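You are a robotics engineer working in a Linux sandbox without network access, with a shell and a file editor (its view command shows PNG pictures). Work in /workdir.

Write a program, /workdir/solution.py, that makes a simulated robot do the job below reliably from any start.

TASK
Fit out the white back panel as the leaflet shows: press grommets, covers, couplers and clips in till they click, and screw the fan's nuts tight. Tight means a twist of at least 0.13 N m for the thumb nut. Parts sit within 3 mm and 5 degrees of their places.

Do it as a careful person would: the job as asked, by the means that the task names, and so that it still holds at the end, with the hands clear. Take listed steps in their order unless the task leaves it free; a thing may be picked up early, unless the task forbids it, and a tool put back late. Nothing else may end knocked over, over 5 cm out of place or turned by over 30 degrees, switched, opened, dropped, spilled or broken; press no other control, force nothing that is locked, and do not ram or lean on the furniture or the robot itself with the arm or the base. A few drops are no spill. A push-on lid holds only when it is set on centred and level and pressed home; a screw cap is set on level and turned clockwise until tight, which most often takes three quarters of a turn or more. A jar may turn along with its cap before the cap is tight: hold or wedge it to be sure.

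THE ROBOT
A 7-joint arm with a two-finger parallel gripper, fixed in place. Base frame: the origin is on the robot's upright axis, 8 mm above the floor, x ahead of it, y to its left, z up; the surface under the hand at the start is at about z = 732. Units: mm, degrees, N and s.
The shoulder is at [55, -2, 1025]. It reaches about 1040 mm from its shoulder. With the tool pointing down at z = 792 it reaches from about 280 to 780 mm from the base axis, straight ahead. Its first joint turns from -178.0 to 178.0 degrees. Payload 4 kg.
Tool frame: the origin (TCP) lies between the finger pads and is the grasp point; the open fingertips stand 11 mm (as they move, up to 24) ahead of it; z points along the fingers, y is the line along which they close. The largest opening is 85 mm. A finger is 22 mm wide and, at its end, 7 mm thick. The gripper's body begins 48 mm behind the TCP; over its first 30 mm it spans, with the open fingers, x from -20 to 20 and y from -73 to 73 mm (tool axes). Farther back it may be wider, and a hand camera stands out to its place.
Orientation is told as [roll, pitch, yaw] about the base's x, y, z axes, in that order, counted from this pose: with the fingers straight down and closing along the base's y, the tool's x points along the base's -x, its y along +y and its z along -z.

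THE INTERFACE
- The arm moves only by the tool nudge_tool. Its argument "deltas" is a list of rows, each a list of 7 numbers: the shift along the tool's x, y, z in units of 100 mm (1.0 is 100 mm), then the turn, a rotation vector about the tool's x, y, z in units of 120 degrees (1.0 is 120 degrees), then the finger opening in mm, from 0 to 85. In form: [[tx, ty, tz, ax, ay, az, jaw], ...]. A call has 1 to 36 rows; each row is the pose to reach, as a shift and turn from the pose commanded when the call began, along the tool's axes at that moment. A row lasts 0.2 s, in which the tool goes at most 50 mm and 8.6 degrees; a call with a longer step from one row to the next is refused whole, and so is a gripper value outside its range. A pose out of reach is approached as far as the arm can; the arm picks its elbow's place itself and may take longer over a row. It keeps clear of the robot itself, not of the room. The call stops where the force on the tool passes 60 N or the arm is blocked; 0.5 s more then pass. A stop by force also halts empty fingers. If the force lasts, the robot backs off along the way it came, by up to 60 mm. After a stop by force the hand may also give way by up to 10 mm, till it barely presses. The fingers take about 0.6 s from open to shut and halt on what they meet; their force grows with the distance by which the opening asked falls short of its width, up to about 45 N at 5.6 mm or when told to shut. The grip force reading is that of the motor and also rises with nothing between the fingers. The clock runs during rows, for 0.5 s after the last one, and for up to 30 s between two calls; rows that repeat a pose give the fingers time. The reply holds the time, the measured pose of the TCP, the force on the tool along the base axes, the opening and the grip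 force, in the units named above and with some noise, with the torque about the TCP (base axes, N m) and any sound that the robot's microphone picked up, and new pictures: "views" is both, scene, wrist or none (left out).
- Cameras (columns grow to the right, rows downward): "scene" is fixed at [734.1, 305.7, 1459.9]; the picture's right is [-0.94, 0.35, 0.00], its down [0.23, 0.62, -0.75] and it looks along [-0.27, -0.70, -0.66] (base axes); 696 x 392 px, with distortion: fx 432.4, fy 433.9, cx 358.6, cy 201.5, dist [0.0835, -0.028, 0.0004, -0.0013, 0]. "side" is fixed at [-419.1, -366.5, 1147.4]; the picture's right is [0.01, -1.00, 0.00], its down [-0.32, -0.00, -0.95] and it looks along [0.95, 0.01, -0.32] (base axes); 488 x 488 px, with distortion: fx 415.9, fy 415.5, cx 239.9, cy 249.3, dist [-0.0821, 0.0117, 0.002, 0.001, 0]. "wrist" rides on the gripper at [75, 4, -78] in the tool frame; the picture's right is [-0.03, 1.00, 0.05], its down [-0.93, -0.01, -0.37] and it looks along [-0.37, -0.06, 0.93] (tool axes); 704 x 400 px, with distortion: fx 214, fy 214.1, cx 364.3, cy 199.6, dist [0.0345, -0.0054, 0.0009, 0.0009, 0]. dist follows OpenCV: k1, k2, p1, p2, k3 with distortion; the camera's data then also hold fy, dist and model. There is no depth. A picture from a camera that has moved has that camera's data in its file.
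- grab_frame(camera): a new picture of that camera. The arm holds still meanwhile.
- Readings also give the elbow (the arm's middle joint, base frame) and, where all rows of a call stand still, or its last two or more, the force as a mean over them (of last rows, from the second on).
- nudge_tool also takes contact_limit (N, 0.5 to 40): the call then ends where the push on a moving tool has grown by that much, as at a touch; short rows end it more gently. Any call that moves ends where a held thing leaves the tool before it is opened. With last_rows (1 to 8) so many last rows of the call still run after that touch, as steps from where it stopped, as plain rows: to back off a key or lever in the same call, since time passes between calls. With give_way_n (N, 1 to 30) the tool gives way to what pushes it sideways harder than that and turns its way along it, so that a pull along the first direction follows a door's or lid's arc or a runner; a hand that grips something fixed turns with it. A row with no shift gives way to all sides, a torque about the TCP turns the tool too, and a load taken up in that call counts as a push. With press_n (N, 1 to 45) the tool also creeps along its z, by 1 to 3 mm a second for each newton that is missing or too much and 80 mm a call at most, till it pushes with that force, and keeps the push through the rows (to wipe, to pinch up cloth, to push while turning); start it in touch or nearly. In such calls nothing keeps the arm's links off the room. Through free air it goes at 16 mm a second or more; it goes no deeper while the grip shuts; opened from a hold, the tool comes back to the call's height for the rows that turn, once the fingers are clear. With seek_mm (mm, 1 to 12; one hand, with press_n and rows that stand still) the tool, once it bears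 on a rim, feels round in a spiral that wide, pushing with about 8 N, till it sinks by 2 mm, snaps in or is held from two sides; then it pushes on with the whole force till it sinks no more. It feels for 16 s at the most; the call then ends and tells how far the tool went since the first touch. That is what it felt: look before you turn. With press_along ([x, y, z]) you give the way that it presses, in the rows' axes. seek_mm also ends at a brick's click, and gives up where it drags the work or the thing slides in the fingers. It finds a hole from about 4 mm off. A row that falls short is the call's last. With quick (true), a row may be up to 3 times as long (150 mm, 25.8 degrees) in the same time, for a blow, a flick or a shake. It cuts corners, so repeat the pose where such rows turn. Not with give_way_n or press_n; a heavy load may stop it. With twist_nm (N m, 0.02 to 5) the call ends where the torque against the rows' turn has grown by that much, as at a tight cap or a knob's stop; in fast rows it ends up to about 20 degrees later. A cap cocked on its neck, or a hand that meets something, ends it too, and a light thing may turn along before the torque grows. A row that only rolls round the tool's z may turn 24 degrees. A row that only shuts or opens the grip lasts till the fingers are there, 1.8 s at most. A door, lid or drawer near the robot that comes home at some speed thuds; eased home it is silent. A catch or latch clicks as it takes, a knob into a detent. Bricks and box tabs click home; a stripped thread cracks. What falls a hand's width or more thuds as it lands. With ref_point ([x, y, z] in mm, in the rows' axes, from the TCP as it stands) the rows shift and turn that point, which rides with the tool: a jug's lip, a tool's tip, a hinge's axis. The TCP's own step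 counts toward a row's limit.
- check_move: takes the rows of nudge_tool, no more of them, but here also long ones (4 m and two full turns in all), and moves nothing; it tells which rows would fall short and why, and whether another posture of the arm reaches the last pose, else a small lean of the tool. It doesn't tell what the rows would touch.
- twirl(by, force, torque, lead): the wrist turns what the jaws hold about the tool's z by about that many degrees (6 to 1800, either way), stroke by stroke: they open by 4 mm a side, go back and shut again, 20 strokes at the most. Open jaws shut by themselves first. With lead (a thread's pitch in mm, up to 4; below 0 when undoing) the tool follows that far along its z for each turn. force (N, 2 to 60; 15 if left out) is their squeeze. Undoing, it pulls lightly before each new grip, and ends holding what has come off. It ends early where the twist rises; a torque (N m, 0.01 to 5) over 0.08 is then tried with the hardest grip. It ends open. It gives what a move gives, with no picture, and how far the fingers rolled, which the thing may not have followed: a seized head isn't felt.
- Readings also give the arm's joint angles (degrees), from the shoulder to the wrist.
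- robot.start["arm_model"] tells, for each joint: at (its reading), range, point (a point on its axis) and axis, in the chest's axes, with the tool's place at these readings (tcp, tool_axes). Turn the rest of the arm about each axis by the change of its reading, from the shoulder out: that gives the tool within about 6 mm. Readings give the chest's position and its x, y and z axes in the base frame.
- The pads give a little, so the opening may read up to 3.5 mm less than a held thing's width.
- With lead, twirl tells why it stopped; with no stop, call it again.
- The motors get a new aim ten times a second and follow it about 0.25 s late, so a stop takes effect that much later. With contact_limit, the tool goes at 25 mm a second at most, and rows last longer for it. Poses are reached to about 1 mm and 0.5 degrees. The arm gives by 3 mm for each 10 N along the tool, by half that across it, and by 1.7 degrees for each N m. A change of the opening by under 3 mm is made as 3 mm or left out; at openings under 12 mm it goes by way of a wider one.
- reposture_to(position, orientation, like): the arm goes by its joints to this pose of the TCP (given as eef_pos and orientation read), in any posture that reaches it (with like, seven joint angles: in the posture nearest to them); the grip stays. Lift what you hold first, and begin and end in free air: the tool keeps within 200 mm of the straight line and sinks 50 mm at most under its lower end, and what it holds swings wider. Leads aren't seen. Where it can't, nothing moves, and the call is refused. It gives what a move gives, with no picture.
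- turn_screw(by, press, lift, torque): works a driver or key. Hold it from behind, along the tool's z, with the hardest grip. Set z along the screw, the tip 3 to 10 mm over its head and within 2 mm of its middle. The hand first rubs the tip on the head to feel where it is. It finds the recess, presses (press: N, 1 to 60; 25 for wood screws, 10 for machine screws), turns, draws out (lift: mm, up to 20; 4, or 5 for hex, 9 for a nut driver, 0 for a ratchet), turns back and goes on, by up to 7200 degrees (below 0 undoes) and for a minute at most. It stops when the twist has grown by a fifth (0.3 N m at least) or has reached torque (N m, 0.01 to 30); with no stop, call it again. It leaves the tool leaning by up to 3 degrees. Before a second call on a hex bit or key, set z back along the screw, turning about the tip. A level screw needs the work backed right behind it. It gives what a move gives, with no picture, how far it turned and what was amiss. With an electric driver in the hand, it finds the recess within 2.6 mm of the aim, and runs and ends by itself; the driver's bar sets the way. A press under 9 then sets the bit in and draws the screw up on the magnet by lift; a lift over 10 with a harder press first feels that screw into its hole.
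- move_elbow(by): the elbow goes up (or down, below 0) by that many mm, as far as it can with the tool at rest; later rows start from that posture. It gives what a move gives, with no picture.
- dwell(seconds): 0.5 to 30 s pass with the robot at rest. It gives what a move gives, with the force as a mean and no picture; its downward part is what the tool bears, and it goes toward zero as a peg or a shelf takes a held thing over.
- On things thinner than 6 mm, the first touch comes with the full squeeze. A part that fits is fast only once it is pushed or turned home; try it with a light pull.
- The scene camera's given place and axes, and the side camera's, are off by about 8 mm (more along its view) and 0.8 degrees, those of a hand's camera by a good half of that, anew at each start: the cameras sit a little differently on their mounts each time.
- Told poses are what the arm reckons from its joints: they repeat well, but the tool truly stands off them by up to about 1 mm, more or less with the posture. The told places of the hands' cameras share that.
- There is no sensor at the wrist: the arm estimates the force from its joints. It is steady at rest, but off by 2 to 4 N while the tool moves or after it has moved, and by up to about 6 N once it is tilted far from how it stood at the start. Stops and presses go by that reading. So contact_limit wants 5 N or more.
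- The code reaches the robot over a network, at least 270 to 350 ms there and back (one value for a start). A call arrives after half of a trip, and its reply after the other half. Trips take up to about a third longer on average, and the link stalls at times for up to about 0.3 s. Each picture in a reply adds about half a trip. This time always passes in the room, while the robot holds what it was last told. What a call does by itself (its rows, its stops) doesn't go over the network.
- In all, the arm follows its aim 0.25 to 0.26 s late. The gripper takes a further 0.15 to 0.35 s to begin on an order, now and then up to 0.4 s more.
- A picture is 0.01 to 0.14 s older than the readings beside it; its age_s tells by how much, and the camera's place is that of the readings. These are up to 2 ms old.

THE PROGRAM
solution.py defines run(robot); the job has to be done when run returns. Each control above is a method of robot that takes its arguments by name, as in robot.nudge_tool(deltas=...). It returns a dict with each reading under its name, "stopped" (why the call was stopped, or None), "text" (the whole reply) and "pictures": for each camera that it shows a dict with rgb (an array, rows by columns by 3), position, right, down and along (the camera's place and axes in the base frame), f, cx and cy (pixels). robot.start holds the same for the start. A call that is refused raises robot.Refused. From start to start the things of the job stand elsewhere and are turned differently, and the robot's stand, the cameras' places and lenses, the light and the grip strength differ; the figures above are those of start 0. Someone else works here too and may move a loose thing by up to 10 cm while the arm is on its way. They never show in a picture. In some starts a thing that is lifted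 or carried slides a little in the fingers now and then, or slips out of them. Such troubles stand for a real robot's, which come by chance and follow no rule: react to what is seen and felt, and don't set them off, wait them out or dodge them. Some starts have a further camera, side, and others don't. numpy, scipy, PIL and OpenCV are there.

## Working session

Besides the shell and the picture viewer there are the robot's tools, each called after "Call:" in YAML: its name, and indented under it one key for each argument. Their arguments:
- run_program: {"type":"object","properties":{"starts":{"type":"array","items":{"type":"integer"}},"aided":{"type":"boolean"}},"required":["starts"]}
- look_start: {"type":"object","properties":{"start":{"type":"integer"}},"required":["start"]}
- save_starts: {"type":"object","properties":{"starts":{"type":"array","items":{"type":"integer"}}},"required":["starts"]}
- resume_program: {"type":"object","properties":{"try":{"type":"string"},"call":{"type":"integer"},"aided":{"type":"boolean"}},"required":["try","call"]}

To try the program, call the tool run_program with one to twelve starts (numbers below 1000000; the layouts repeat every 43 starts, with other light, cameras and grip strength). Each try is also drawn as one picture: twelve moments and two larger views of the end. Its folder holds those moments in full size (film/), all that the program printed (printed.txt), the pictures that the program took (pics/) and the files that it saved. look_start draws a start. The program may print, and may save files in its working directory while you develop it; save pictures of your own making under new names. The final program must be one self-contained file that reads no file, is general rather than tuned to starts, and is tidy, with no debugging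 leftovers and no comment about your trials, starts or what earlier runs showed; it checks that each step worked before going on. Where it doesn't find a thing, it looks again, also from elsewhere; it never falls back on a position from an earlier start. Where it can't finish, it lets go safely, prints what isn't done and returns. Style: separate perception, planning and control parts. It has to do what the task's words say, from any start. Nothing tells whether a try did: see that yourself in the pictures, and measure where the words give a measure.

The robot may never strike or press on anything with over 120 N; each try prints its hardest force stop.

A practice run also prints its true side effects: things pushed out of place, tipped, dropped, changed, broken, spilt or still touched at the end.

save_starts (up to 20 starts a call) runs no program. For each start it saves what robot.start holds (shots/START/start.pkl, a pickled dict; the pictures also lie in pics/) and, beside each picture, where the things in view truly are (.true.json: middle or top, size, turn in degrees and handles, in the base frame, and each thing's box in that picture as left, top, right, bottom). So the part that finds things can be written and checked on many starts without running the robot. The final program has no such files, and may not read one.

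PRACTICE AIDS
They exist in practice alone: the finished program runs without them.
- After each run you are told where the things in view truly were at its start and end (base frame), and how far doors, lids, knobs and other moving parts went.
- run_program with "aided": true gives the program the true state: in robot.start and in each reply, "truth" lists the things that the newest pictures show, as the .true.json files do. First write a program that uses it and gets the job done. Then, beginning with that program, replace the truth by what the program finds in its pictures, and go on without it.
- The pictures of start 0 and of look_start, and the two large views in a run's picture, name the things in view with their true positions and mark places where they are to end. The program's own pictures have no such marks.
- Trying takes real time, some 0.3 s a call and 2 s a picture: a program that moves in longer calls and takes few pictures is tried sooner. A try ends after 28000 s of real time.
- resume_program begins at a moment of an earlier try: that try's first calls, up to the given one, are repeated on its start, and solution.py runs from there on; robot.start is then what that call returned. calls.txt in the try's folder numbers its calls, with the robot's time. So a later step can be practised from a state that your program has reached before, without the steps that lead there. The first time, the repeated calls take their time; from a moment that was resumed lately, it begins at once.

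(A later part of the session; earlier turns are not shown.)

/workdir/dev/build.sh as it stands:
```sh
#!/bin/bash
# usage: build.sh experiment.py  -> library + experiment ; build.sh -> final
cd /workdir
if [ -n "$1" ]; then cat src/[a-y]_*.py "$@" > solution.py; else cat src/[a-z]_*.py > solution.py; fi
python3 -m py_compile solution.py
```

```bash
cd /workdir && cat src/i_search.py src/m_arm.py src/p_job.py
```

```text
# ======================================================================================
# Perception 6: a part that has gone astray and may lie any way
# ======================================================================================

UNKNOWN = 0.3


def novelty(view, references, scene, part):
    """For each pixel, from 0 to 1: how unlike the references it shows its spot of the boards."""
    grid = np.dstack(np.meshgrid(np.arange(0.5, view.width, 2), np.arange(0.5, view.height, 2)))
    size = grid.shape[:2]
    ends = view.eye + 900 * view.rays(grid)
    reach = np.min([shape.entry(T, view.eye[None], ends, 0) for shape, T in scene.boards], axis=0)
    points = view.eye + np.minimum(reach, 1)[:, None] * (ends - view.eye)
    covered = hidden(points, view.eye, [*view.screens, (STUDS, scene.panel), scene.leaflet, *scene.others(part)], 1)
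    colours = view.sample(grid, view.tones)
    least = np.full(size, np.inf)
    for reference in references:
        uv, valid = reference.project(points)
        valid &= reference.shows(uv) & (reach < 1) & ~covered
        valid[valid] = ~hidden(points[valid], reference.eye, [*reference.screens, *scene.boards, scene.leaflet], 0.5)
        valid = valid.reshape(size)
        if valid.sum() > 2000:
            change = colours - reference.sample(uv.reshape(*size, 2), reference.tones)
            change -= np.median(change[valid], axis=0)
            light = change.mean(2)
            unlike = np.hypot(light / 0.5, np.linalg.norm(change - light[..., None], axis=2) / 0.11)
            least = np.where(valid, np.minimum(least, unlike), least)
    new = np.where(np.isfinite(least), np.clip((least - 0.45) / 0.6, 0, 1), UNKNOWN).astype(np.float32)
    return cv2.resize(cv2.morphologyEx(new, cv2.MORPH_OPEN, np.ones((3, 3))), (view.width, view.height))


def sightings(views, maps, scene, kind, count):
    """Where, by the views' novelty maps, something of this kind's size may lie, as (strength, point)."""
    cell, spread = 3.0, 0.45 * kind.shape.radius
    xs, ys = (np.arange(*limits, cell) for limits in BENCH_AREA)
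    places = apply(scene.panel, np.dstack([*np.meshgrid(xs, ys), np.zeros((len(ys), len(xs)))]))
    floor = scene.heights(places.reshape(-1, 3)[:, :2], scene.boards).reshape(places.shape[:2])
    layers = []
    for height in np.arange(2, 46, 4):
        points = np.dstack([places[..., :2], floor + height])
        seen = []
        for view, new in zip(views, maps):
            uv, covered = view.project(points)
            layer = np.where(covered & view.shows(uv), view.sample(uv, new), 0.5 * UNKNOWN)
            seen.append(cv2.GaussianBlur(layer.astype(np.float32), (0, 0), spread / cell))
        layers.append((np.mean(seen, axis=0) + np.min(seen, axis=0)) / 2)
    return [(strength, np.array([*places[row, column, :2],
                                 floor[row, column] + 2 + 4 * np.argmax([layer[row, column] for layer in layers])]))
            for row, column, strength in peaks(np.max(layers, axis=0), count, int(kind.shape.radius / cell))]


@lru_cache(maxsize=None)
def attitudes(kind):
    """Rotations that cover, evenly, all the ways in which a part can look."""
    step = np.clip(260 / kind.shape.radius, 9, 15)
    rotations = []
    for tilt in np.linspace(0, 180, 2 * round(90 / step) + 1):
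        toward = np.linspace(0, 360, max(1, round(360 * np.sin(np.radians(tilt)) / step)), endpoint=False)
        spins = np.linspace(0, kind.period, max(1, round(kind.period / step)), endpoint=False)
        rotations += [turn((0, 0, a)) @ turn((tilt, 0, 0)) @ turn((0, 0, b)) for a in toward for b in spins]
    return rotations


def poses_near(views, kind, point, count):
    """The poses, with the part's middle near that point, whose edges suit the pictures best."""
    shape = kind.shape
    step = max(1.4, shape.radius / 13)
    across, up = np.arange(-5, 6) * step, np.arange(-3, 5) * 2.0 * step
    shifts = np.stack(np.meshgrid(across, across, up), -1).reshape(-1, 3)
    fields, offsets = [], []
    for view in views:
        scale = view.focal[0] / norm(point - view.eye)
        field = grain_field(view.rgb, np.ones(view.rgb.shape[:2]), 0.6 * step * scale)
        fields.append((field[..., 0] + 1j * field[..., 1]).astype(np.complex64).ravel())
        offsets.append(np.round(view.project(point + shifts)[0] - view.project(point)[0]) @ (1, view.width))
    found = []
    for rotation in attitudes(kind):
        T = pose(point - rotation @ shape.middle, rotation)
        score, total = np.zeros(len(shifts)), 10
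        for view, field, offset in zip(views, fields, offsets):
            points, directions = shape.edges(T, view.eye)
            some = slice(None, None, 1 + len(points) // 70)
            uv, normals, seen = image_normals(view, apply(T, points[some]), directions[some] @ rotation.T)
            pixels = (np.round(uv[seen]) @ (1, view.width)).astype(int) + offset.astype(int)[:, None]
            score += (field.take(pixels, mode="clip") @ (normals[seen] @ (1, -1j)).astype(np.complex64) ** 2).real
            total += seen.sum()
        found.append((score.max() / total, pose(shifts[score.argmax()]) @ T))
    return [T for _, T in sorted(found, key=lambda item: -item[0])[:count]]


def overlap(views, maps, kind, T):
    """How well the part at T accounts for what is new around it, from 0 to 1."""
    shares = []
    for view, new in zip(views, maps):
        outline = np.zeros(new.shape, np.uint8)
        for solid in kind.shape.solids:
            cv2.fillConvexPoly(outline, cv2.convexHull(np.round(view.project(apply(T, solid.hull))[0]).astype(np.int32)), 1)
        inside, about = outline > 0, cv2.dilate(outline, np.ones((25, 25))) > 0
        spill = np.clip(new[about & ~inside] - UNKNOWN, 0, 1).sum()
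        shares.append(new[inside].sum() / (inside.sum() + spill + 1))
    return float(np.mean(shares))


def implausible(scene, part, T):
    """By how many mm the part at T would sink into the boards or hang in the air."""
    skin = apply(T, part.kind.shape.skin)
    skin = skin[~scene.in_holes(skin[:, :2], 2.5)]
    sunk = -min(shape.distance(place, skin).min(initial=0) for shape, place in scene.boards)
    return max(sunk, clearance(part.kind.shape, T, scene.solids(part)))


def search(views, references, scene, part):
    """The merit of the likeliest pose of a part that may lie any way, and that pose."""
    kind, screens = part.kind, scene.solids(part)
    maps = [novelty(view, references, scene, part) for view in views]
    flip = pose(kind.shape.middle, turn((180, 0, 0))) @ pose(-kind.shape.middle)

    def judged(guess, tilt=12):
        give = (5, 5, 6, tilt, tilt, 12 if kind.period else 0)
        T, share = fit_shape(views, kind.shape, guess, give, screens, (5, 3.5, 2.5, 1.5, 1.2))
        shown = np.mean([edges_in_view(view, kind.shape, T, screens) for view in views])
        merit = ((share - 0.4) * np.sqrt(shown / len(kind.shape.edges(np.eye(4), (0, 50, 150))[0]))
                 + 0.4 * overlap(views, maps, kind, T) - 0.04 * max(0, implausible(scene, part, T) - 2)
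                 - 0.06 * (tilt_of(T) > 150))
        return merit + 0.04 * (tilt == 0), T

    spots = [point for strength, point in sightings(views, maps, scene, kind, 3) if strength > UNKNOWN + 0.1]
    for T in (part.lead, part.slot):
        if T is not None:
            spots.append(np.r_[T[:2, 3], scene.heights(T[None, :2, 3], scene.boards) + 6])
    best = (-1.0, None)
    for spot in spots:
        fits = sorted((judged(T) for T in poses_near(views, kind, spot, 30)), key=lambda fit: -fit[0])
        fits += [judged(raised(T @ twin, up)) for _, T in fits[:2] for twin in (np.eye(4), flip) for up in (0, 6)]
        T = max(fits, key=lambda fit: fit[0])[1]
        if tilt_of(T) < 8:
            fits.append(judged(flat(*T[:3, 3], yaw_of(T)), tilt=0))
        best = max([best, *fits], key=lambda fit: fit[0])
        if best[0] > 0.5:
            break
    return best

# ======================================================================================
# Control 1: the arm
# ======================================================================================


class Setback(Exception):
    """A step did not work as meant; the part has to be looked at anew."""


class Arm:
    def __init__(self, robot):
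        self.robot = robot
        self.jaw = 85.0
        self.snaps = 0
        self.seat = np.eye(4)
        self.note(robot.start)

    def note(self, reply):
        self.reply = reply
        self.pose = reading_pose(reply)
        self.gap = reply["finger_gap"]
        self.force = np.array(reply.get("mean force", reply["wrist_force"]), float)
        self.snaps += any(word in str(reply.get("heard", "")) for word in ("snap", "click"))
        return reply

    def call(self, control, **arguments):
        try:
            return getattr(self.robot, control)(**arguments)
        except self.robot.Refused as refusal:
            raise Setback(f"{control} was refused: {refusal}") from refusal

    def look(self):
        view = View(self.call("grab_frame", camera="wrist")["pictures"]["wrist"])
        view.pose = view.told @ self.seat
        view.screens = [(fingers(round(self.gap)), self.pose), (PALM, self.pose)]
        return view

    def run(self, poses, **options):
        """Go through the poses, one a row. The rows count from the pose as it reads now."""
        back = inverse(self.pose)
        rows = [[*map(float, (back @ T)[:3, 3] / 100), *map(float, turn_of(back @ T) / 120), float(self.jaw)]
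                for T in poses]
        return self.note(self.call("nudge_tool", deltas=rows, views="none", **options))

    def move(self, *goals, step=35.0, rest=2, **options):
        """Go through the goals along straight lines. Returns False if something stopped the arm."""
        poses = []
        for goal in goals:
            poses += line(poses[-1] if poses else self.pose, goal, step)
        poses += [poses[-1]] * rest
        while poses:
            count = 1
            while count < min(len(poses), 36) and norm(turn_of(inverse(self.pose) @ poses[count])) < 150:
                count += 1
            if self.run(poses[:count], **options)["stopped"]:
                return False
            poses = poses[count:]
        return True

    def trim(self, goal, within=0.22):
        """Come to the goal exactly. Each pass comes in the same way, so the joints' drag repeats."""
        aside = turn((0, 0, bearing(goal[:3, 3]))) @ (0, 1.5, 0) + 4 * UP
        for _ in range(4):
            self.run([pose(aside) @ goal] * 2 + [pose(aside / 2) @ goal] + [goal] * 2)
            if norm(self.pose[:2, 3] - goal[:2, 3]) < within:
                break

    def touch(self, goal, limit=5.0):
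        """Go slowly to the goal. Returns True if the tool met something on the way."""
        return not self.move(goal, step=1.5, rest=1, contact_limit=limit)

    def press(self, force, rows=8, **options):
        """Push straight down with that force."""
        down = [float(x) for x in self.pose[:3, :3].T @ -UP]
        self.run([self.pose] * rows, press_n=float(force), press_along=down, **options)

    def ease(self):
        """Take a push off, so that the tool stays where it is when the fingers open."""
        for _ in range(3):
            if self.force[2] > 4:
                self.press(1.0)

    def grip(self, jaw):
        self.jaw = float(np.clip(jaw, 0, 85))
        self.run([self.pose] * 3)

    def twirl(self, **arguments):
        """Turn what is between the fingers. Returns why that ended early, if it did."""
        reply = self.note(self.call("twirl", **arguments))
        self.jaw = self.gap
        return reply["stopped"] or ""

    def straighten(self, perch):
        """Bring the elbow back up. A wrist that has turned over is set right by way of the perch, in free air."""
        _, _, elbow, _, swivel, bend, _ = self.reply["joint angles"]
        if abs(swivel) > 75 or bend < 0:
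            self.move(raised(self.pose, max(0.0, perch[2, 3] - self.pose[2, 3])))
            angles = Rotation.from_matrix(perch[:3, :3] @ TOOL_DOWN).as_euler("xyz", degrees=True)
            self.note(self.call("reposture_to", position=perch[:3, 3].tolist(), orientation=angles.tolist(),
                                like=[float(bearing(perch[:3, 3])), 25, 0, 90, 0, 65, 0]))
        elif abs(elbow) > 20:
            self.note(self.call("move_elbow", by=200))


# ======================================================================================
# Control 2: getting to know the bench and where the parts are
# ======================================================================================

LOOKS = ((24, 0), (-4, -26), (-4, 26))
PANEL_STANCES = ((0, 90, -90, 0), (-20, 90, 0, -18), (-30, 90, 0, 18), (-10, 90, 0, 0), (0, 90, 90, 0))
HUNTING_SPOTS = tuple(product((-270, 0, 270), (110, -20, -160)))


class Surveyor:
    def __init__(self, arm):
        self.arm = arm
        self.scene = self.plan = None
        self.references = []

    def panel_sightings(self):
        """Rough poses of the panel: first from the pictures at the start, then from looking round."""
        arm = self.arm
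        views = [View(picture) for picture in arm.robot.start["pictures"].values()]
        for heading in (-45, -90, 0, 45, 90, None):
            fits = [search_panel(view, (200, -100), 700, SEARCH_HEIGHT) for view in views]
            yield from (flat(*T[:3, 3], yaw_of(T)) for T, share in sorted(fits, key=lambda fit: -fit[1]) if share > 0.3)
            if heading is not None:
                goal = pose(apply(flat(*SHOULDER, heading), (460, 0, 40)), attitude(heading + 180, 18))
                arm.move(raised(arm.pose, goal[2, 3] - arm.pose[2, 3]), goal)
                views = [arm.look(), View(arm.call("grab_frame", camera="scene")["pictures"]["scene"])]

    def measure_panel(self, panel):
        """Look at the panel from several sides. Returns whether that gave its pose and the camera's seat."""
        arm = self.arm

        def over(y, z, yaw, lean):
            return pose(apply(panel, (0, y, z)), attitude(yaw_of(panel) + 270 + yaw, lean))

        arm.move(over(-30, 275, -90, 0), over(-30, 170, -90, 0))
        views = [arm.look()]
        T, share = search_panel(views[0], panel[:2, 3], 60, panel[2, 3])
        if share < 0.5:
            return False
        panel, sighted = flat(*T[:3, 3], yaw_of(T)), []
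        for stance in PANEL_STANCES:
            arm.move(over(*stance))
            views.append(arm.look())
            T, share = fit_panel(views[-1], panel, (20, 14, 9, 5, 3, 2, 1.5))
            if share > 0.7:
                sighted.append((views[-1], T))
        if len(sighted) < 4:
            return False
        seat, T, misfit = calibrate(*zip(*sighted))
        log("calib", len(sighted), seat[:3, 3], turn_of(seat), T[:3, 3], turn_of(T), misfit, views[0].focal)
        if misfit > 0.6:
            return False
        for view in views:
            view.pose = view.told @ seat
        arm.seat, self.references = seat, views
        self.scene = Scene(flat(*T[:3, 3], yaw_of(T)))
        self.plan = Planner(self.scene, inverse(arm.pose) @ views[-1].pose)
        return True

    def survey(self):
        """Find the panel, the leaflet and the parts on the trays."""
        if not any(self.measure_panel(panel) for panel in self.panel_sightings()):
            raise Setback("the panel can't be found")
        scene, fits = self.scene, []
        foot = find_leaflet(self.references, scene)
        if foot is not None:
            scene.leaflet = scene.leaflet_at(*foot)
        for tray in scene.trays[::-1]:
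            views = [view for y in (25, -60) for view in self.examine(apply(tray, (0, y, 0)), 175, [(12, 0)])]
            fits += tray_fits(views, tray, scene.boards)
            self.references += views
        assign(scene, fits)
        log("survey", foot, [part.name for part in scene.parts if part.pose is None])
        for view in self.references:
            view.screens += [(STUDS, scene.panel), *scene.others()]

    def travel(self, goal, part=None, hold=None):
        arm = self.arm
        way = self.plan.way(arm.pose, goal, arm.gap if hold else max(arm.gap, arm.jaw), part, hold)
        if not arm.move(*way, step=15 if hold else 35):
            raise Setback(arm.reply["stopped"])
        if norm(arm.pose[:3, 3] - goal[:3, 3]) > 6 or norm(turn_of(inverse(goal) @ arm.pose)) > 4:
            raise Setback("the arm fell short")

    def examine(self, point, distance, looks=LOOKS):
        """Pictures of a point from several sides."""
        views = []
        for look in looks:
            tool = self.plan.vantage(point, distance, *look)
            if tool is not None:
                self.arm.straighten(self.plan.perch)
                self.arm.jaw = 85.0
                self.travel(tool)
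                views.append(self.arm.look())
        return views

    def review(self, views, around):
        """Check the loose parts near a point against these views; those that aren't there count as lost."""
        for part in self.scene.parts:
            if not part.done and part.pose is not None and norm(part.pose[:3, 3] - around) < 110:
                shape, screens = part.kind.shape, self.scene.solids(part)
                if sum(edges_in_view(view, shape, part.pose, screens) for view in views) > 120:
                    share = fit_shape(views, shape, part.pose, upright_give(part.kind), screens)[1]
                    if share < 0.35:
                        log("REVIEW lost", part.name, share)
                        part.lose(part.pose)

    def confirm(self, part):
        """Take a close look at a part where it is thought to be; it counts as lost if it isn't there."""
        around, shape = part.pose[:3, 3], part.kind.shape
        views = self.examine(around, 145, LOOKS[1:])
        T, share = fit_shape(views, shape, part.pose, upright_give(part.kind), self.scene.solids(part))
        log("confirm", part.name, local(self, T), share)
        if share > SURE:
            part.pose = T
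        else:
            part.lose(part.pose)
        self.review(views, around)

    def hunt(self, part):
        """Look for a lost part, from where it was last known outward. Returns whether it was found."""
        scene = self.scene
        places = [apply(scene.panel, (*spot, 0))[:2] for spot in HUNTING_SPOTS]
        if part.lead is not None:
            places = sorted([part.lead[:2, 3], *places], key=lambda place: norm(place - part.lead[:2, 3]))
        for place in places:
            spot, distance = np.r_[place, scene.heights(place[None], scene.boards) + 8], 165
            for _ in range(3):
                views = self.examine(spot, distance)
                merit, T = search(views, self.references, scene, part) if len(views) > 1 else (0.0, None)
                log("  hunt", part.name, local(self, pose(spot))[:3], len(views), merit, local(self, T) if merit > 0 else "")
                keep("hunt", self, views, name=part.name)
                if merit < 0.2:
                    break
                middle = apply(T, part.kind.shape.middle)
                if norm(middle - spot) < 45 and merit > (0.5 if distance > 150 else 0.33):
                    part.pose = nearest_alike(part.kind, T, scene.goal(part))
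                    self.review(views, middle)
                    return True
                spot, distance = middle, 135
        return False

    def locate(self, part):
        """Make sure of where this part is, and of where any lost ones are, since they may be in the way."""
        if part.pose is not None:
            self.confirm(part)
        for lost in (part, *self.scene.parts):
            if lost.pose is None and (lost is part or not lost.missed):
                lost.missed = not self.hunt(lost)
        if part.pose is None:
            raise Setback("it can't be found")
```

```bash
cd /workdir && cat src/k_plan.py
```

```text
# ======================================================================================
# Planning 1: what the arm can reach
# ======================================================================================

SHOULDER = np.array([60.0, 0.0, 1025.0])
UPPER_ARM, FOREARM, WRIST_TO_TCP = 420.8, 314.3, 309.5
EASY_SPAN = (270.0, 714.0)


def attitude(yaw, lean=0.0):
    """The tool pointing down, its camera toward yaw + 180, leant about the closing line
    so that the fingers point toward the camera's side."""
    return turn((0, 0, yaw)) @ TOOL_DOWN @ turn((0, lean, 0))


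def bearing(position):
    return np.degrees(np.arctan2(position[1] - SHOULDER[1], position[0] - SHOULDER[0]))


def yaw_and_lean(T):
    """The tool's yaw, counted so that the last joint stays within its range, and its lean."""
    middle = bearing(T[:3, 3]) + 180
    yaw = middle + wrap(np.degrees(np.arctan2(-T[0, 1], T[1, 1])) - middle)
    return yaw, turn_of(attitude(yaw).T @ T[:3, :3])[1]


def strain(T):
    """How awkward this tool pose is for the arm: under 4 if it can keep its elbow up, inf if out of reach."""
    wrist = T[:3, 3] - WRIST_TO_TCP * T[:3, 2]
    span = norm(wrist - SHOULDER)
    if not EASY_SPAN[0] < span < EASY_SPAN[1]:
        return np.inf
    slope = (np.arccos((wrist[2] - SHOULDER[2]) / span)
             + np.arccos((FOREARM ** 2 + span ** 2 - UPPER_ARM ** 2) / (2 * FOREARM * span)))
    hand = (turn((0, 0, bearing(wrist))) @ turn((0, np.degrees(slope), 0))).T @ T[:3, :3]
    swivel, bend, roll = np.degrees([np.arctan2(hand[1, 2], hand[0, 2]), np.arccos(np.clip(hand[2, 2], -1, 1)),
                                     np.arctan2(-hand[2, 1], hand[2, 0])])
    if abs(swivel) < 100 and 20 < bend < 108 and abs(roll) < 150:
        return (swivel / 80) ** 2 + (roll / 110) ** 2
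    sideways = abs(wrap(yaw_and_lean(T)[0] - bearing(T[:3, 3]) - 180))
    return 4 + abs(sideways - 75) / 40 if bend < 108 and sideways < 105 else np.inf


def line(start, goal, step, swing=7.5):
    """Poses from start (left out) to goal, at most step mm and swing degrees apart."""
    angles = np.array([yaw_and_lean(T) for T in (start, goal)])
    rests = np.array([turn_of(attitude(*a).T @ T[:3, :3]) for a, T in zip(angles, (start, goal))])
    shift = goal[:3, 3] - start[:3, 3]
    sweep = norm(angles[1] - angles[0]) + norm(rests[1] - rests[0])
    count = int(np.ceil(max(norm(shift) / step, sweep / swing, 1)))
    return [pose(start[:3, 3] + u * shift, attitude(*((1 - u, u) @ angles)) @ turn((1 - u, u) @ rests))
            for u in np.arange(1, count + 1) / count]


def backed_off(tool, height):
    """The tool drawn back by that height within the plane of its pads."""
    way = UP - tool[2, 1] * tool[:3, 1]
    return pose(way * height / way[2]) @ tool


# ======================================================================================
# Planning 2: holds and transfers
# ======================================================================================

PLAY = 9.0
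LEANS = (0, 7, 13, 19, 26, 33, 40, 47, 54, 62, 70, 80, 90, 100, 110, 120, 130, 140, 150, 160, 170, 180)
STAGING_SPOTS = ((0, -160), (-110, -160), (110, -160))


class Hold:
    """A way to have a part in the fingers: its pose in the tool frame and its width there.
    In a rough hold the part turns as the fingers shut, so that neither is sure."""

    def __init__(self, in_tool, width, cost=0.0, rough=False):
        self.in_tool, self.width, self.cost, self.rough = in_tool, width, cost, rough

    def tool(self, part_pose):
        return part_pose @ inverse(self.in_tool)


def holds_at(kind, across, lean):
    """Holds on a part's head with the fingers at that lean to its axis, the firmest first."""
    rotation = attitude(90 - 90 * across, lean)
    width = kind.size[across]
    low, high = kind.sides
    breadth = min(kind.size[1 - across], PAD_WIDTH) if kind.period else 0
    face = np.array([x * attitude(90 - 90 * across)[:, 0] + z * UP
                     for x in np.linspace(-0.45, 0.45, 7) * breadth for z in np.linspace(low, high, 16)])
    holds = []
    for aside in (0, -4, 4, -7, 7, -9, 9):
        for depth in (-1.5, 0, 1.2, 2.5, 3.5, 6, 9):
            tip = (low + high) / 2 * UP + rotation @ (aside, 0, depth)
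            x, _, z = ((face - tip) @ rotation).T
            covered = np.mean((np.abs(x) < PAD_WIDTH / 2 - 0.7) & (z < 0))
            if covered * (high - low) > 4:
                tool = pose(tip - tip_reach(width) * rotation[:, 2], rotation)
                lowest = tip[2] - PAD_WIDTH / 2 * abs(rotation[2, 0])
                cramped = np.clip((1.5 if kind.peg else 3.5) - lowest, 0, 2) if abs(lean) < 35 else 0
                holds.append(Hold(inverse(tool), width, 6 * (1 - covered) + 2 * cramped + abs(aside) / 8 + across / 2))
    return sorted(holds, key=lambda hold: hold.cost)


def rough_holds(kind, T):
    """Holds that take a part from above, across its whole outline, however it lies; the firmest first."""
    middle, holds = apply(T, kind.shape.middle), []
    for yaw, lean in product(range(0, 360, 10), (0, 18, -18)):
        rotation = attitude(yaw, lean)
        across = (apply(T, kind.shape.hull) - middle) @ rotation[:, 1]
        width = np.ptp(across)
        for aside, depth in product((0, -4, 4, -8, 8), (5, 2.5, 0, -2.5)):
            tip = middle + rotation @ (aside, across.min() + width / 2, depth)
            tool = pose(tip - tip_reach(width) * rotation[:, 2], rotation)
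            cost = width / 6 + abs(aside) / 3 + abs(lean) / 9 + (5 - depth) / 2 + strain(tool)
            holds.append(Hold(inverse(tool) @ T, width, cost, rough=True))
    return sorted((hold for hold in holds if hold.cost < np.inf), key=lambda hold: hold.cost)


def levelled(kind, T):
    """The same pose of a round part, turned about its axis so that its x lies level."""
    if kind.period or tilt_of(T) < 2:
        return T
    return T @ flat(0, 0, 0, np.degrees(np.arctan2(-T[2, 0], T[2, 1])))


class Transfer:
    """Take the part, lying at pick, in that hold and bring it to put, which may be its goal."""

    def __init__(self, hold, pick, put, final):
        self.hold, self.pick, self.put, self.final = hold, pick, put, final


class Planner:
    def __init__(self, scene, camera):
        self.scene = scene
        self.camera = camera
        self.housing = housing(camera[:3, 3])
        place = apply(scene.panel, (0, -60, 240))
        self.perch = pose(place, attitude(bearing(place) + 180))

    def room(self, tool, gap, obstacles):
        """The hand's clearance; its housing, known less well, has to keep 4 mm more."""
        least = clearance(fingers(round(gap)), tool, obstacles)
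        return least if least < 0 else min(least, clearance(self.housing, tool, obstacles, 20) - 4)

    def stance_cost(self, tool, width, obstacles):
        """How awkward it is to open or shut the fingers there; inf if it can't be done."""
        if any(self.room(tool, gap, obstacles) < 0.6 for gap in (width, width + PLAY)):
            return np.inf
        near, *farther = (self.room(backed_off(tool, h), width + PLAY, obstacles) for h in (4, 12, 24))
        if min(farther) < 1:
            return np.inf
        return max(strain(tool), strain(raised(tool, 45))) + 1.5 * max(0.0, 4.5 - near)

    def best_stance(self, hold, options, obstacles):
        """Of the options (least possible cost, extra cost, part pose), the cheapest and its cost."""
        best = (np.inf, None)
        for bound, extra, T in options:
            if bound >= best[0]:
                break
            cost = extra + self.stance_cost(hold.tool(T), hold.width, obstacles)
            if cost < best[0]:
                best = (cost, T)
        return best

    def link(self, part, picks, puts, steepest):
        """The best hold that suits one of the picks and one of the puts, each an (extra cost, pose).
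        Returns its cost, the hold and the two poses."""
        kind, obstacles = part.kind, self.scene.obstacles(part)

        def options(hold, poses):
            tools = [(extra, T, hold.tool(T)) for extra, T in poses]
            costs = [(extra + (1 + tool[2, 2]) * 6 + (tool[2, 1] * 4) ** 2, T, tool) for extra, T, tool in tools
                     if tool[2, 2] < -0.45 and abs(tool[2, 1]) < 0.65]
            bounds = [(extra + strain(tool), extra, T) for extra, T, tool in costs]
            return sorted((option for option in bounds if option[0] < np.inf), key=lambda option: option[0])

        queue = []
        for lean in {side * lean for lean in LEANS if lean <= steepest for side in (1, -1)}:
            for across in (0, 1) if kind.period == 180 else (0,):
                holds = holds_at(kind, across, lean)
                ends = [options(hold, poses) for hold in holds[:1] for poses in (picks, puts)]
                if holds and all(ends):
                    queue += [(hold.cost + ends[0][0][0] + ends[1][0][0], hold, ends) for hold in holds]
        best = (np.inf, None, None, None)
        for bound, hold, ends in sorted(queue, key=lambda item: item[0]):
            if bound >= best[0]:
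                break
            put_cost, put = self.best_stance(hold, ends[1][:8], obstacles)
            if put_cost < np.inf:
                pick_cost, pick = self.best_stance(hold, ends[0], obstacles)
                if hold.cost + put_cost + pick_cost < best[0]:
                    best = (hold.cost + put_cost + pick_cost, hold, pick, put)
        return best

    def stagings(self, part, rotations):
        """Poses in which the part would rest on a free stretch of the bench, turned any way about the upright."""
        kind, panel, others = part.kind, self.scene.panel, self.scene.others(part)
        for spot in STAGING_SPOTS:
            place = apply(panel, (*spot, BENCH_LEVEL))
            if all(norm((T[:3, 3] - place)[:2]) > 100 for _, T in others):
                break
        return [pose(place - (kind.shape.hull @ rotation[2]).min() * UP, turn((0, 0, yaw)) @ rotation)
                for rotation in rotations for yaw in bearing(place) + np.arange(0, 360, 15)]

    def transfer(self, part):
        """The next move for a part: to its goal if that can be done in one hold; else to the bench,
        upright, or lying so that it can be set upright from there, or at least as it is."""
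        kind, goal = part.kind, self.scene.goal(part)
        start = levelled(kind, part.pose)
        picks = [(0.0, start @ S) for S in kind.symmetries]
        if kind.period:
            direct = [self.link(part, [(0.0, start @ S)], [(0.0, goal @ S)], 35) for S in kind.symmetries]
        else:
            direct = [self.link(part, picks, [(0.0, goal @ S) for S in kind.symmetries], 35)]
        cost, *move = min(direct, key=lambda link: link[0])
        if cost < 14:
            return Transfer(*move, True)
        sides = [turn((tilt, 0, 0)) @ turn((0, 0, yaw)) for tilt in (78, 90) for yaw in (0, 90, 180, 270)]
        upright = [(0.0, T) for T in self.stagings(part, [np.eye(3)])]
        lying = [(6 * abs(turn((0, 0, bearing(T[:3, 3])))[:, 0] @ T[:3, 2] + 0.2) + (tilt_of(T) - 78) / 6, T)
                 for T in self.stagings(part, sides)]
        other_cost, *other = self.link(part, picks, upright, 180)
        if min(cost, other_cost) < np.inf:
            return Transfer(*move, True) if cost < other_cost + 6 else Transfer(*other, False)
        cost, *move = self.link(part, picks, lying, 180)
        if cost < np.inf:
            return Transfer(*move, False)
        obstacles = self.scene.obstacles(part)
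        for hold in rough_holds(kind, part.pose):
            if self.stance_cost(hold.tool(part.pose), hold.width, obstacles) < np.inf:
                put = self.aside(part, hold, part.pose[:3, :3])
                if put is not None:
                    return Transfer(hold, part.pose, put, False)
        return None

    def press_stance(self, part, put):
        """The tool pose and opening with which the fingertips stand on the middle of a seated part."""
        kind, obstacles = part.kind, self.scene.obstacles(part)
        gap = kind.bore + 0.5 if kind.bore else 14.0 if min(kind.size) > 30 else 0.0
        options = []
        for lean in (0, 7, 13, 19, 26):
            for yaw in np.arange(0, 360, 90 if kind.period else 15):
                rotation = attitude(yaw_of(put) + yaw, lean)
                low_edge = (-PAD_WIDTH / 2 * (lean > 0), 0, tip_reach(gap))
                tool = pose(apply(put, (0, 0, kind.top)) - rotation @ low_edge, rotation)
                if strain(tool) < np.inf:
                    options.append((lean / 3 + self.stance_cost(tool, gap, obstacles), tool))
            if any(cost < np.inf for cost, _ in options):
                return min(options, key=lambda option: option[0])[1], gap
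        return None, gap

    def twirl_stance(self, part, put):
        """The upright hold, and the nut's pose in it, for turning a nut that sits on its stud at put."""
        hold = holds_at(part.kind, 0, 0)[0]
        poses = [put @ S for S in part.kind.symmetries]
        options = [(0.0, abs(wrap(yaw_and_lean(hold.tool(T))[0] - bearing(T[:3, 3]) - 180)) / 30, T) for T in poses]
        return hold, self.best_stance(hold, options, self.scene.obstacles(part))[1]

    def aside(self, part, hold, rotation):
        """Where on the bench a part that is held so, and turned so, can be put down."""
        options = [(0.0, 0.0, T) for T in self.stagings(part, [rotation])]
        return self.best_stance(hold, options, self.scene.obstacles(part))[1]

    # ---- ways ----

    def way(self, start, goal, gap, part=None, hold=None):
        """Waypoints that rise no more than it takes to keep the hand, and the part in it, clear of things."""
        obstacles = self.scene.obstacles(part if hold else None)
        steps = [start] + line(start, goal, 8, 6)

        def clear(T):
            if hold is None:
                return self.room(T, gap, obstacles) > 9
            return (self.room(T, gap, obstacles) > 6
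                    and clearance(part.kind.shape, T @ hold.in_tool, obstacles) > (14 if hold.rough else 6))

        def climb(poses):
            height, heights = poses[0][2, 3], []
            for T in poses:
                while height < max(start[2, 3], goal[2, 3]) + 250 and not clear(raised(T, height - T[2, 3])):
                    height += 3
                heights.append(height)
            return np.array(heights)

        needed = np.minimum(climb(steps), climb(steps[::-1])[::-1])
        needed[[0, -1]] = np.maximum(needed[[0, -1]], (start[2, 3], goal[2, 3]))
        apart = np.abs(np.subtract.outer(*[np.arange(len(steps))] * 2))
        heights = np.max(needed - 6.0 * np.maximum(apart - 1, 0), axis=1)
        bends = np.r_[True, np.abs(np.diff(heights, 2)) > 0.01, True]
        return [raised(T, height - T[2, 3]) for T, height, bend in zip(steps, heights, bends) if bend] + [goal]

    def vantage(self, point, distance, beyond, aside):
        """A tool pose from which the hand camera sees a point from about that distance, its line of sight
        tilted by about those degrees: to beyond the point, as seen from the robot, and to one side."""
        yaw, options = bearing(point), []
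        for more, off in product((0, 25, 55), (0, -10, 10, -22, 22, -36, 36)):
            lens = point + (distance + more) * turn((0, 0, yaw)) @ turn((aside, 0, 0)) @ turn((0, beyond + off, 0)) @ UP
            for roll, lean in product((0, -35, 35, -70, 70), (0, -10, 10, -20, 20, 30)):
                rotation = attitude(yaw + 180 + roll, lean)
                tool = pose(lens - rotation @ self.camera[:3, 3], rotation)
                x, y, z = apply(inverse(tool @ self.camera), point)
                if abs(x) < 0.8 * z and -0.5 * z < y < 0.2 * z:
                    cost = (x / z / 0.6) ** 2 + ((y / z + 0.15) / 0.3) ** 2 + abs(off) / 5 + more / 25 + abs(roll) / 50
                    options.append((cost, tool))
        for _, tool in sorted(options, key=lambda option: option[0]):
            if strain(tool) < 1.2 and self.room(tool, 85, self.scene.obstacles()) > 14:
                return tool
        return None
```

```bash
cd /workdir && cat src/q_job.py src/z_run.py dev/xdev.py dev/xfull.py dev/rec.py dev/common.py
```

```text
# ======================================================================================
# Control 3: fitting the parts
# ======================================================================================

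TRIES = 9
SNAP_ZONE = 2.8
SEATED = 1.4
PRESS_FORCES = (20, 32, 45, 45)
HARDEST_PRESS = 54.0
NUT_BORE = 6.4
NUT_PITCH = 0.7
NUT_TORQUE = 0.2


class Fitter(Surveyor):
    def __init__(self, arm):
        super().__init__(arm)
        self.hold = None
        self.snaps = 0

    # ---- taking and releasing ----

    def straddle(self, part, hold, at):
        """Bring the open fingers down on both sides of a part. Returns its pose as seen on the way."""
        arm, shape = self.arm, part.kind.shape
        arm.jaw = hold.width + PLAY
        tips = apply(hold.tool(at), fingers(round(arm.jaw)).hull)[:, 2].min()
        above = apply(at, shape.hull)[:, 2].max() - tips + 2.5
        self.travel(backed_off(hold.tool(at), above + 10))
        seen, share = fit_shape([arm.look()], shape, at, (1, 1, 0.3, 0, 0, 0), self.scene.solids(part))
        log("  straddle", local(self, at), "yaw/lean %.0f %.0f" % yaw_and_lean(hold.tool(at)), "hover", share, seen[:3, 3] - at[:3, 3], arm.reply["joint angles"])
        if share > SURE and tilt_of(at) < 10:
            at = seen
        tool = hold.tool(at)
        arm.trim(backed_off(tool, above), 0.5)
        if arm.touch(tool, 8) and arm.pose[2, 3] - tool[2, 3] > 2:
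            raise Setback("the fingers met something")
        return at

    def pick(self, part, move):
        arm, hold = self.arm, move.hold
        at = self.straddle(part, hold, move.pick)
        arm.grip(0)
        log("  shut", arm.gap, hold.width, (inverse(arm.pose) @ at)[:3, 3] - hold.in_tool[:3, 3], arm.force)
        if arm.gap < 4 or (abs(arm.gap - hold.width) > 2.5 and not hold.rough):
            raise Setback("the fingers did not shut on it")
        x, _, z = (inverse(arm.pose) @ at)[:3, 3]
        self.hold = Hold(pose((x, hold.in_tool[1, 3], z), hold.in_tool[:3, :3]), arm.gap, rough=hold.rough)
        arm.move(backed_off(arm.pose, max(part.kind.peg, part.entry * self.scene.entered(part)) + 3), step=3, rest=0)
        self.check_hold()
        self.snaps = arm.snaps

    def check_hold(self):
        if self.arm.gap < (3 if self.hold.rough else self.hold.width - 3):
            raise Setback("it left the fingers")

    def let_go(self, part):
        arm = self.arm
        arm.ease()
        part.pose, self.hold = arm.pose @ self.hold.in_tool, None
        arm.grip(arm.gap + PLAY)
        tips = apply(arm.pose, fingers(round(arm.gap)).hull)[:, 2].min()
        arm.move(backed_off(arm.pose, max(apply(part.pose, part.kind.shape.hull)[:, 2].max() - tips, 0) + 8), step=5)

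    def set_down(self, part, put):
        """Put the part down by touch: at put, or straight below the hand if that is None."""
        if put is not None:
            self.travel(raised(self.hold.tool(put), 22 if self.hold.rough else 10), part, self.hold)
        self.arm.touch(raised(self.arm.pose, -80), 6)
        log("  set down", local(self, self.arm.pose @ self.hold.in_tool), self.arm.gap, self.arm.force)
        self.let_go(part)
        part.lose(part.pose)

    # ---- putting a part in ----

    def line_up(self, part, put):
        """Over the part's place, look at how it sits in the fingers and at the panel.
        Returns its goal as it is seen from there."""
        arm, kind = self.arm, part.kind
        for _ in range(3):
            self.travel(raised(self.hold.tool(put), part.entry + 8), part, self.hold)
            self.check_hold()
            view, before = arm.look(), self.hold.in_tool
            in_tool, share = find_in_hand(view, kind, arm.pose, before)
            log("  inhand", share, in_tool[:3, 3] - before[:3, 3], turn_of(in_tool[:3, :3] @ before[:3, :3].T), arm.reply["joint angles"])
            if share < SURE - 0.13:
                raise Setback("it has turned in the fingers")
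            tipped = norm(turn_of(inverse(before) @ in_tool)) > 3
            self.hold = Hold(pose(in_tool[:3, 3], (in_tool if tipped else before)[:3, :3]), self.hold.width)
            if self.plan.stance_cost(raised(self.hold.tool(put), 3), self.hold.width, self.scene.obstacles(part)) == np.inf:
                raise Setback("it can't be put in as it is held")
            if not tipped:
                break
        screens = [*self.scene.others(part), (kind.shape, arm.pose @ self.hold.in_tool)]
        panel, share = fit_panel(view, self.scene.panel, (4, 2, 1.5), (3, 3, 1, 0.2, 0.2, 1), screens)
        seen = panel @ inverse(self.scene.panel) @ put
        log("  panel", share, (inverse(put) @ seen)[:3, 3], turn_of(inverse(put) @ seen))
        return flat(*seen[:3, 3], yaw_of(seen)) if share > 0.7 else put

    def lower(self, part, tool):
        """Lower the part into its hole or over its studs, feeling round where it catches.
        tool is the pose at which it would be seated. Returns how far over that it comes to rest."""
        arm = self.arm
        rest = SNAP_ZONE if part.kind.peg else part.entry - NUT_BORE + 1.2 if part.kind.name == "nut" else SEATED
        arm.move(raised(tool, part.entry + 6.5), rest=0)
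        arm.trim(raised(tool, part.entry + 2.5))
        for _ in range(3):
            self.check_hold()
            arm.touch(raised(tool, -1))
            caught = arm.pose[2, 3] - tool[2, 3]
            log("  touch h=%.1f" % caught, arm.pose[:2, 3] - tool[:2, 3], arm.force)
            self.check_hold()
            if caught < rest:
                break
            arm.press(9, rows=3, seek_mm=2.5)
            arm.ease()
            log("  seek h=%.1f" % (arm.pose[2, 3] - tool[2, 3]), arm.pose[:2, 3] - tool[:2, 3], arm.force)
            if not rest < arm.pose[2, 3] - tool[2, 3] < caught - 1.5:
                break
            tool = pose((*(arm.pose[:2, 3] - tool[:2, 3]), 0)) @ tool
        self.check_hold()
        return arm.pose[2, 3] - tool[2, 3]

    def insert(self, part, put):
        """Bring the held part into its place and let go of it. Returns that place as it was seen."""
        for _ in range(3):
            seen = self.line_up(part, put)
            height = self.lower(part, self.hold.tool(seen))
            if height < min(part.entry - 3.5, 7) or self.arm.snaps > self.snaps:
                self.let_go(part)
                part.pose = raised(seen, min(max(height, 0), part.entry - 3.5))
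                return seen
            self.arm.move(raised(self.arm.pose, part.entry + 8 - height), step=4)
        raise Setback("it does not go in")

    # ---- fastening ----

    def rest_on(self, part, put):
        """Set the fingertips on a part in its place. Returns the tool's pose for the part being fully seated."""
        arm = self.arm
        tool, arm.jaw = self.plan.press_stance(part, put)
        if tool is None:
            raise Setback("the fingertips can't be set on it")
        self.travel(raised(tool, 14))
        arm.touch(raised(tool, -4))
        log("  rest h=%.1f" % (arm.pose[2, 3] - tool[2, 3]), arm.gap, "lean %.0f" % yaw_and_lean(tool)[1], arm.pose[:2, 3] - tool[:2, 3], arm.force)
        if arm.pose[2, 3] - tool[2, 3] < -3:
            raise Setback("it is not in its place")
        return tool

    def press_home(self, part, put):
        """Press a part down with the fingertips: one with a peg until it clicks, another until it lies flat."""
        arm = self.arm
        tool = self.rest_on(part, put)
        limit = SNAP_ZONE if part.kind.peg else SEATED
        if arm.pose[2, 3] - tool[2, 3] > limit:
            arm.press(10)
            arm.ease()
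            if arm.pose[2, 3] - tool[2, 3] > limit:
                raise Setback("it is stuck above its seat")
        if part.kind.peg:
            for force in PRESS_FORCES:
                if arm.snaps == self.snaps:
                    arm.press(force, rows=10)
                    log("  press", force, "h=%.1f" % (arm.pose[2, 3] - tool[2, 3]), arm.pose[:2, 3] - tool[:2, 3], arm.force, arm.gap, arm.reply.get("heard"), arm.reply["stopped"])
            arm.ease()
            log("  eased h=%.1f" % (arm.pose[2, 3] - tool[2, 3]), arm.force)
            if arm.snaps == self.snaps:
                raise Setback("it does not click")
        arm.move(raised(arm.pose, 12), step=5)

    def tighten(self, part, put):
        """Turn a nut down its stud until it is tight, and feel that it has come down on the guard."""
        arm = self.arm
        hold, at = self.plan.twirl_stance(part, raised(put, np.clip(part.pose[2, 3] - put[2, 3], 0, 4)))
        if at is None:
            raise Setback("the fingers can't get round it")
        at = self.straddle(part, hold, at)
        arm.grip(0)
        if abs(arm.gap - hold.width) > 2.5:
            raise Setback("the fingers did not shut on it")
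        arm.press(5, rows=5)
        for _ in range(5):
            ending = arm.twirl(by=1800, force=15, torque=NUT_TORQUE, lead=NUT_PITCH)
            log("  twirl h=%.1f" % (arm.pose[2, 3] - hold.tool(put)[2, 3]), arm.pose[:2, 3] - hold.tool(at)[:2, 3], {k: arm.reply.get(k) for k in ("stopped", "fingers rolled", "heard", "torque", "joint angles")})
            if ending:
                break
        arm.move(raised(arm.pose, 22), step=5)
        if "torque asked for" not in ending:
            raise Setback("it does not get tight")
        arm.straighten(self.plan.perch)
        tool = self.rest_on(part, put)
        if arm.pose[2, 3] - tool[2, 3] > SEATED + 0.4:
            raise Setback("it has jammed above the guard")
        arm.move(raised(arm.pose, 12), step=5)

    # ---- the whole job ----

    def recover(self, part):
        """After a setback: put down what is still held, free the hand and count the part as lost."""
        arm = self.arm
        if self.hold is not None and arm.gap > 3:
            self.hold.rough = True
            try:
                self.set_down(part, self.plan.aside(part, self.hold, (arm.pose @ self.hold.in_tool)[:3, :3]))
            except Setback:
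                if self.hold is not None and arm.gap > 3:
                    self.set_down(part, None)
        if self.hold is not None:
            part.pose, self.hold = arm.pose @ self.hold.in_tool, None
        elif arm.jaw == 0 and arm.gap > 3:
            arm.grip(arm.gap + PLAY)
        if part.pose is not None:
            part.lose(part.pose)
        arm.move(backed_off(arm.pose, 45), step=8)

    def fit(self, part):
        """Bring a part into its place and fasten it, beginning anew from wherever a setback leaves it."""
        redo = False
        for _ in range(TRIES):
            try:
                self.locate(part)
                put = self.scene.goal(part) @ nearest_alike(part.kind, np.eye(4), inverse(self.scene.goal(part)) @ part.pose)
                if redo or not self.scene.entered(part):
                    redo = False
                    move = self.plan.transfer(part)
                    if move is None:
                        raise Setback("no hold on it can be reached")
                    log("pick", part.name, "goal" if move.final else "stage tilt %.0f" % tilt_of(move.put), "rough" * move.hold.rough, "cost %.1f" % move.hold.cost)
                    self.arm.straighten(self.plan.perch)
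                    self.pick(part, move)
                    if not move.final:
                        self.set_down(part, move.put)
                        continue
                    put = self.insert(part, move.put)
                if part.kind.name == "nut":
                    self.tighten(part, put)
                else:
                    redo = True
                    self.press_home(part, put)
                part.pose, part.done = put, True
                return
            except Setback as setback:
                print(f"{part.name}: {setback}")
                log("SETBACK", part.name, str(setback)[:70], local(self, self.arm.pose), self.arm.gap, self.arm.reply["joint angles"])
                if part.missed:
                    return
                self.recover(part)

    def work(self):
        self.survey()
        for part in self.scene.parts:
            if all(other.done for other in self.scene.parts if other.name == part.base):
                self.fit(part)

    def leave(self):
        """Open the hand and take it well clear."""
        arm = self.arm
        if arm.gap > 3:
            arm.grip(arm.gap + PLAY)
        if self.plan is not None:
            arm.move(raised(arm.pose, max(0.0, self.plan.perch[2, 3] - 80 - arm.pose[2, 3])), step=20)
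        arm.grip(85)


def run(robot):
    fitter = Fitter(Arm(robot))
    try:
        fitter.work()
    except Setback as setback:
        print(f"Stopping: {setback}")
    fitter.leave()
    done = [part.name for part in fitter.scene.parts if part.done] if fitter.scene else []
    left = [name for name, *_ in STEPS if name not in done]
    print("Not done: " + ", ".join(left) if left else "All parts are fitted.")


import pickle, copy, time
np.set_printoptions(suppress=True,precision=2,linewidth=250)
LOG=[]; KEPT=[]
def log(*a):
    LOG.append('[%d] '%len(Rec.calls)+' '.join(('%.2f'%x if isinstance(x,float) else str(x)) for x in a))
def local(F,T):
    D=inverse(F.scene.panel)@T
    return [round(float(x),1) for x in (*D[:3,3],yaw_of(D),tilt_of(D))]
def keep(tag,F,views,**more):
    last=[c[2] for c in Rec.calls if c[0]=='grab_frame'][-len(views):] if views else []
    KEPT.append(dict(tag=tag,call=len(Rec.calls),panel=F.scene.panel,leaflet=F.scene.leaflet[1],camera=F.plan.camera,seat=F.arm.seat,
        parts=[(p.name,p.pose,p.slot,p.lead,p.done) for p in F.scene.parts],
        refs=[(v.source,v.pose,v.screens[0][1],v.gap) for v in F.references],views=[(v.source,v.pose,v.screens[0][1],v.gap) for v in views],truth=[r.get('truth') for r in last],**more))
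_look=Arm.look
def _look2(s):
    v=_look(s); v.source=Rec.calls[-1][2]['pictures']['wrist']; v.gap=s.gap; return v
Arm.look=_look2
class Rec:
    calls=[]
    def __init__(s,robot): s.robot=robot; s.start=robot.start; s.Refused=robot.Refused
    def __getattr__(s,name):
        def call(**k):
            try: r=getattr(s.robot,name)(**k)
            except s.Refused as e:
                Rec.calls.append((name,k,str(e))); log('REFUSED',name,str(e)); raise
            Rec.calls.append((name,k,dict(r)))
            if r.get('heard') and r['heard']!='snap': log('HEARD',r['heard'])
            if r.get('stopped') and 'left the tool' in r['stopped']: log('LEFT',r['stopped'][:50])
            return r
        return call
def recorded(robot,job):
    import traceback
    try: job(Rec(robot))
    except Exception: log('CRASH',traceback.format_exc()); print(traceback.format_exc()[-600:])
    finally:
        open('log.txt','w').write('\n'.join(LOG)+'\n')
        pickle.dump((dict(robot.start),Rec.calls,KEPT),open('rec.pkl','wb'))
_run=run
def run(robot): recorded(robot,_run)
from common import *
def load(run):
    return pickle.load(open('/workdir/runs/%s/rec.pkl'%run,'rb'))
def pics(run,nums,cols=2,out='/workdir/dev/a.png',gam=.7):
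    start,calls=load(run); ims=[]
    for n in nums:
        p=calls[n-1][2]['pictures']; p=list(p.values())[0]
        im=toim(255*(p['rgb'][...,:3]/255.)**gam); ims.append(im)
    w,h=ims[0].size; rows=-(-len(ims)//cols); M=Image.new('RGB',(w*cols,h*rows))
    for i,im in enumerate(ims): M.paste(im,(i%cols*w,i//cols*h))
    M.save(out)
if __name__=='__main__':
    pics(sys.argv[1],[int(x) for x in sys.argv[2:]])
import sys,pickle,glob,json,os
sys.path.insert(0,'/workdir/dev')
for _f in sorted(glob.glob('/workdir/src/[a-y]_*.py')):
    exec(compile(open(_f).read(),_f,'exec'))
from PIL import Image
from mont import mont
np.set_printoptions(suppress=True,precision=2,linewidth=170)
def toim(a): return Image.fromarray(np.clip(a,0,255).astype(np.uint8))
def overlay(view,items,S=3,crop=None,gam=.7):
    im=cv2.resize(np.clip(255*(np.clip(view.rgb,0,255)/255)**gam,0,255).astype(np.uint8),None,fx=S,fy=S,interpolation=cv2.INTER_CUBIC)
    for pts,col in items:
        uv,ok=view.project(pts)
        for u,v in (uv[ok]+.5)*S-.5: 
            if abs(u)<1e4 and abs(v)<1e4: cv2.circle(im,(int(round(u)),int(round(v))),1 if S>3 else 0,col,-1)
    if crop is not None:
        c=(view.project(np.array([crop[0]]))[0][0]*S).astype(int);h=int(crop[1]*S)
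        return Image.fromarray(im).crop((c[0]-h,c[1]-h,c[0]+h,c[1]+h))
    return Image.fromarray(im)
def edges_of(view,shape,T,floor=-1e9,screens=()):
    return apply(T,visible_edges(view,shape,T,floor,list(screens))[0])
```

```bash
cd /workdir && dev/build.sh src/z_run.py dev/xdev.py dev/xfull.py && wc solution.py
```

```text
 1822 10869 88191 solution.py
```

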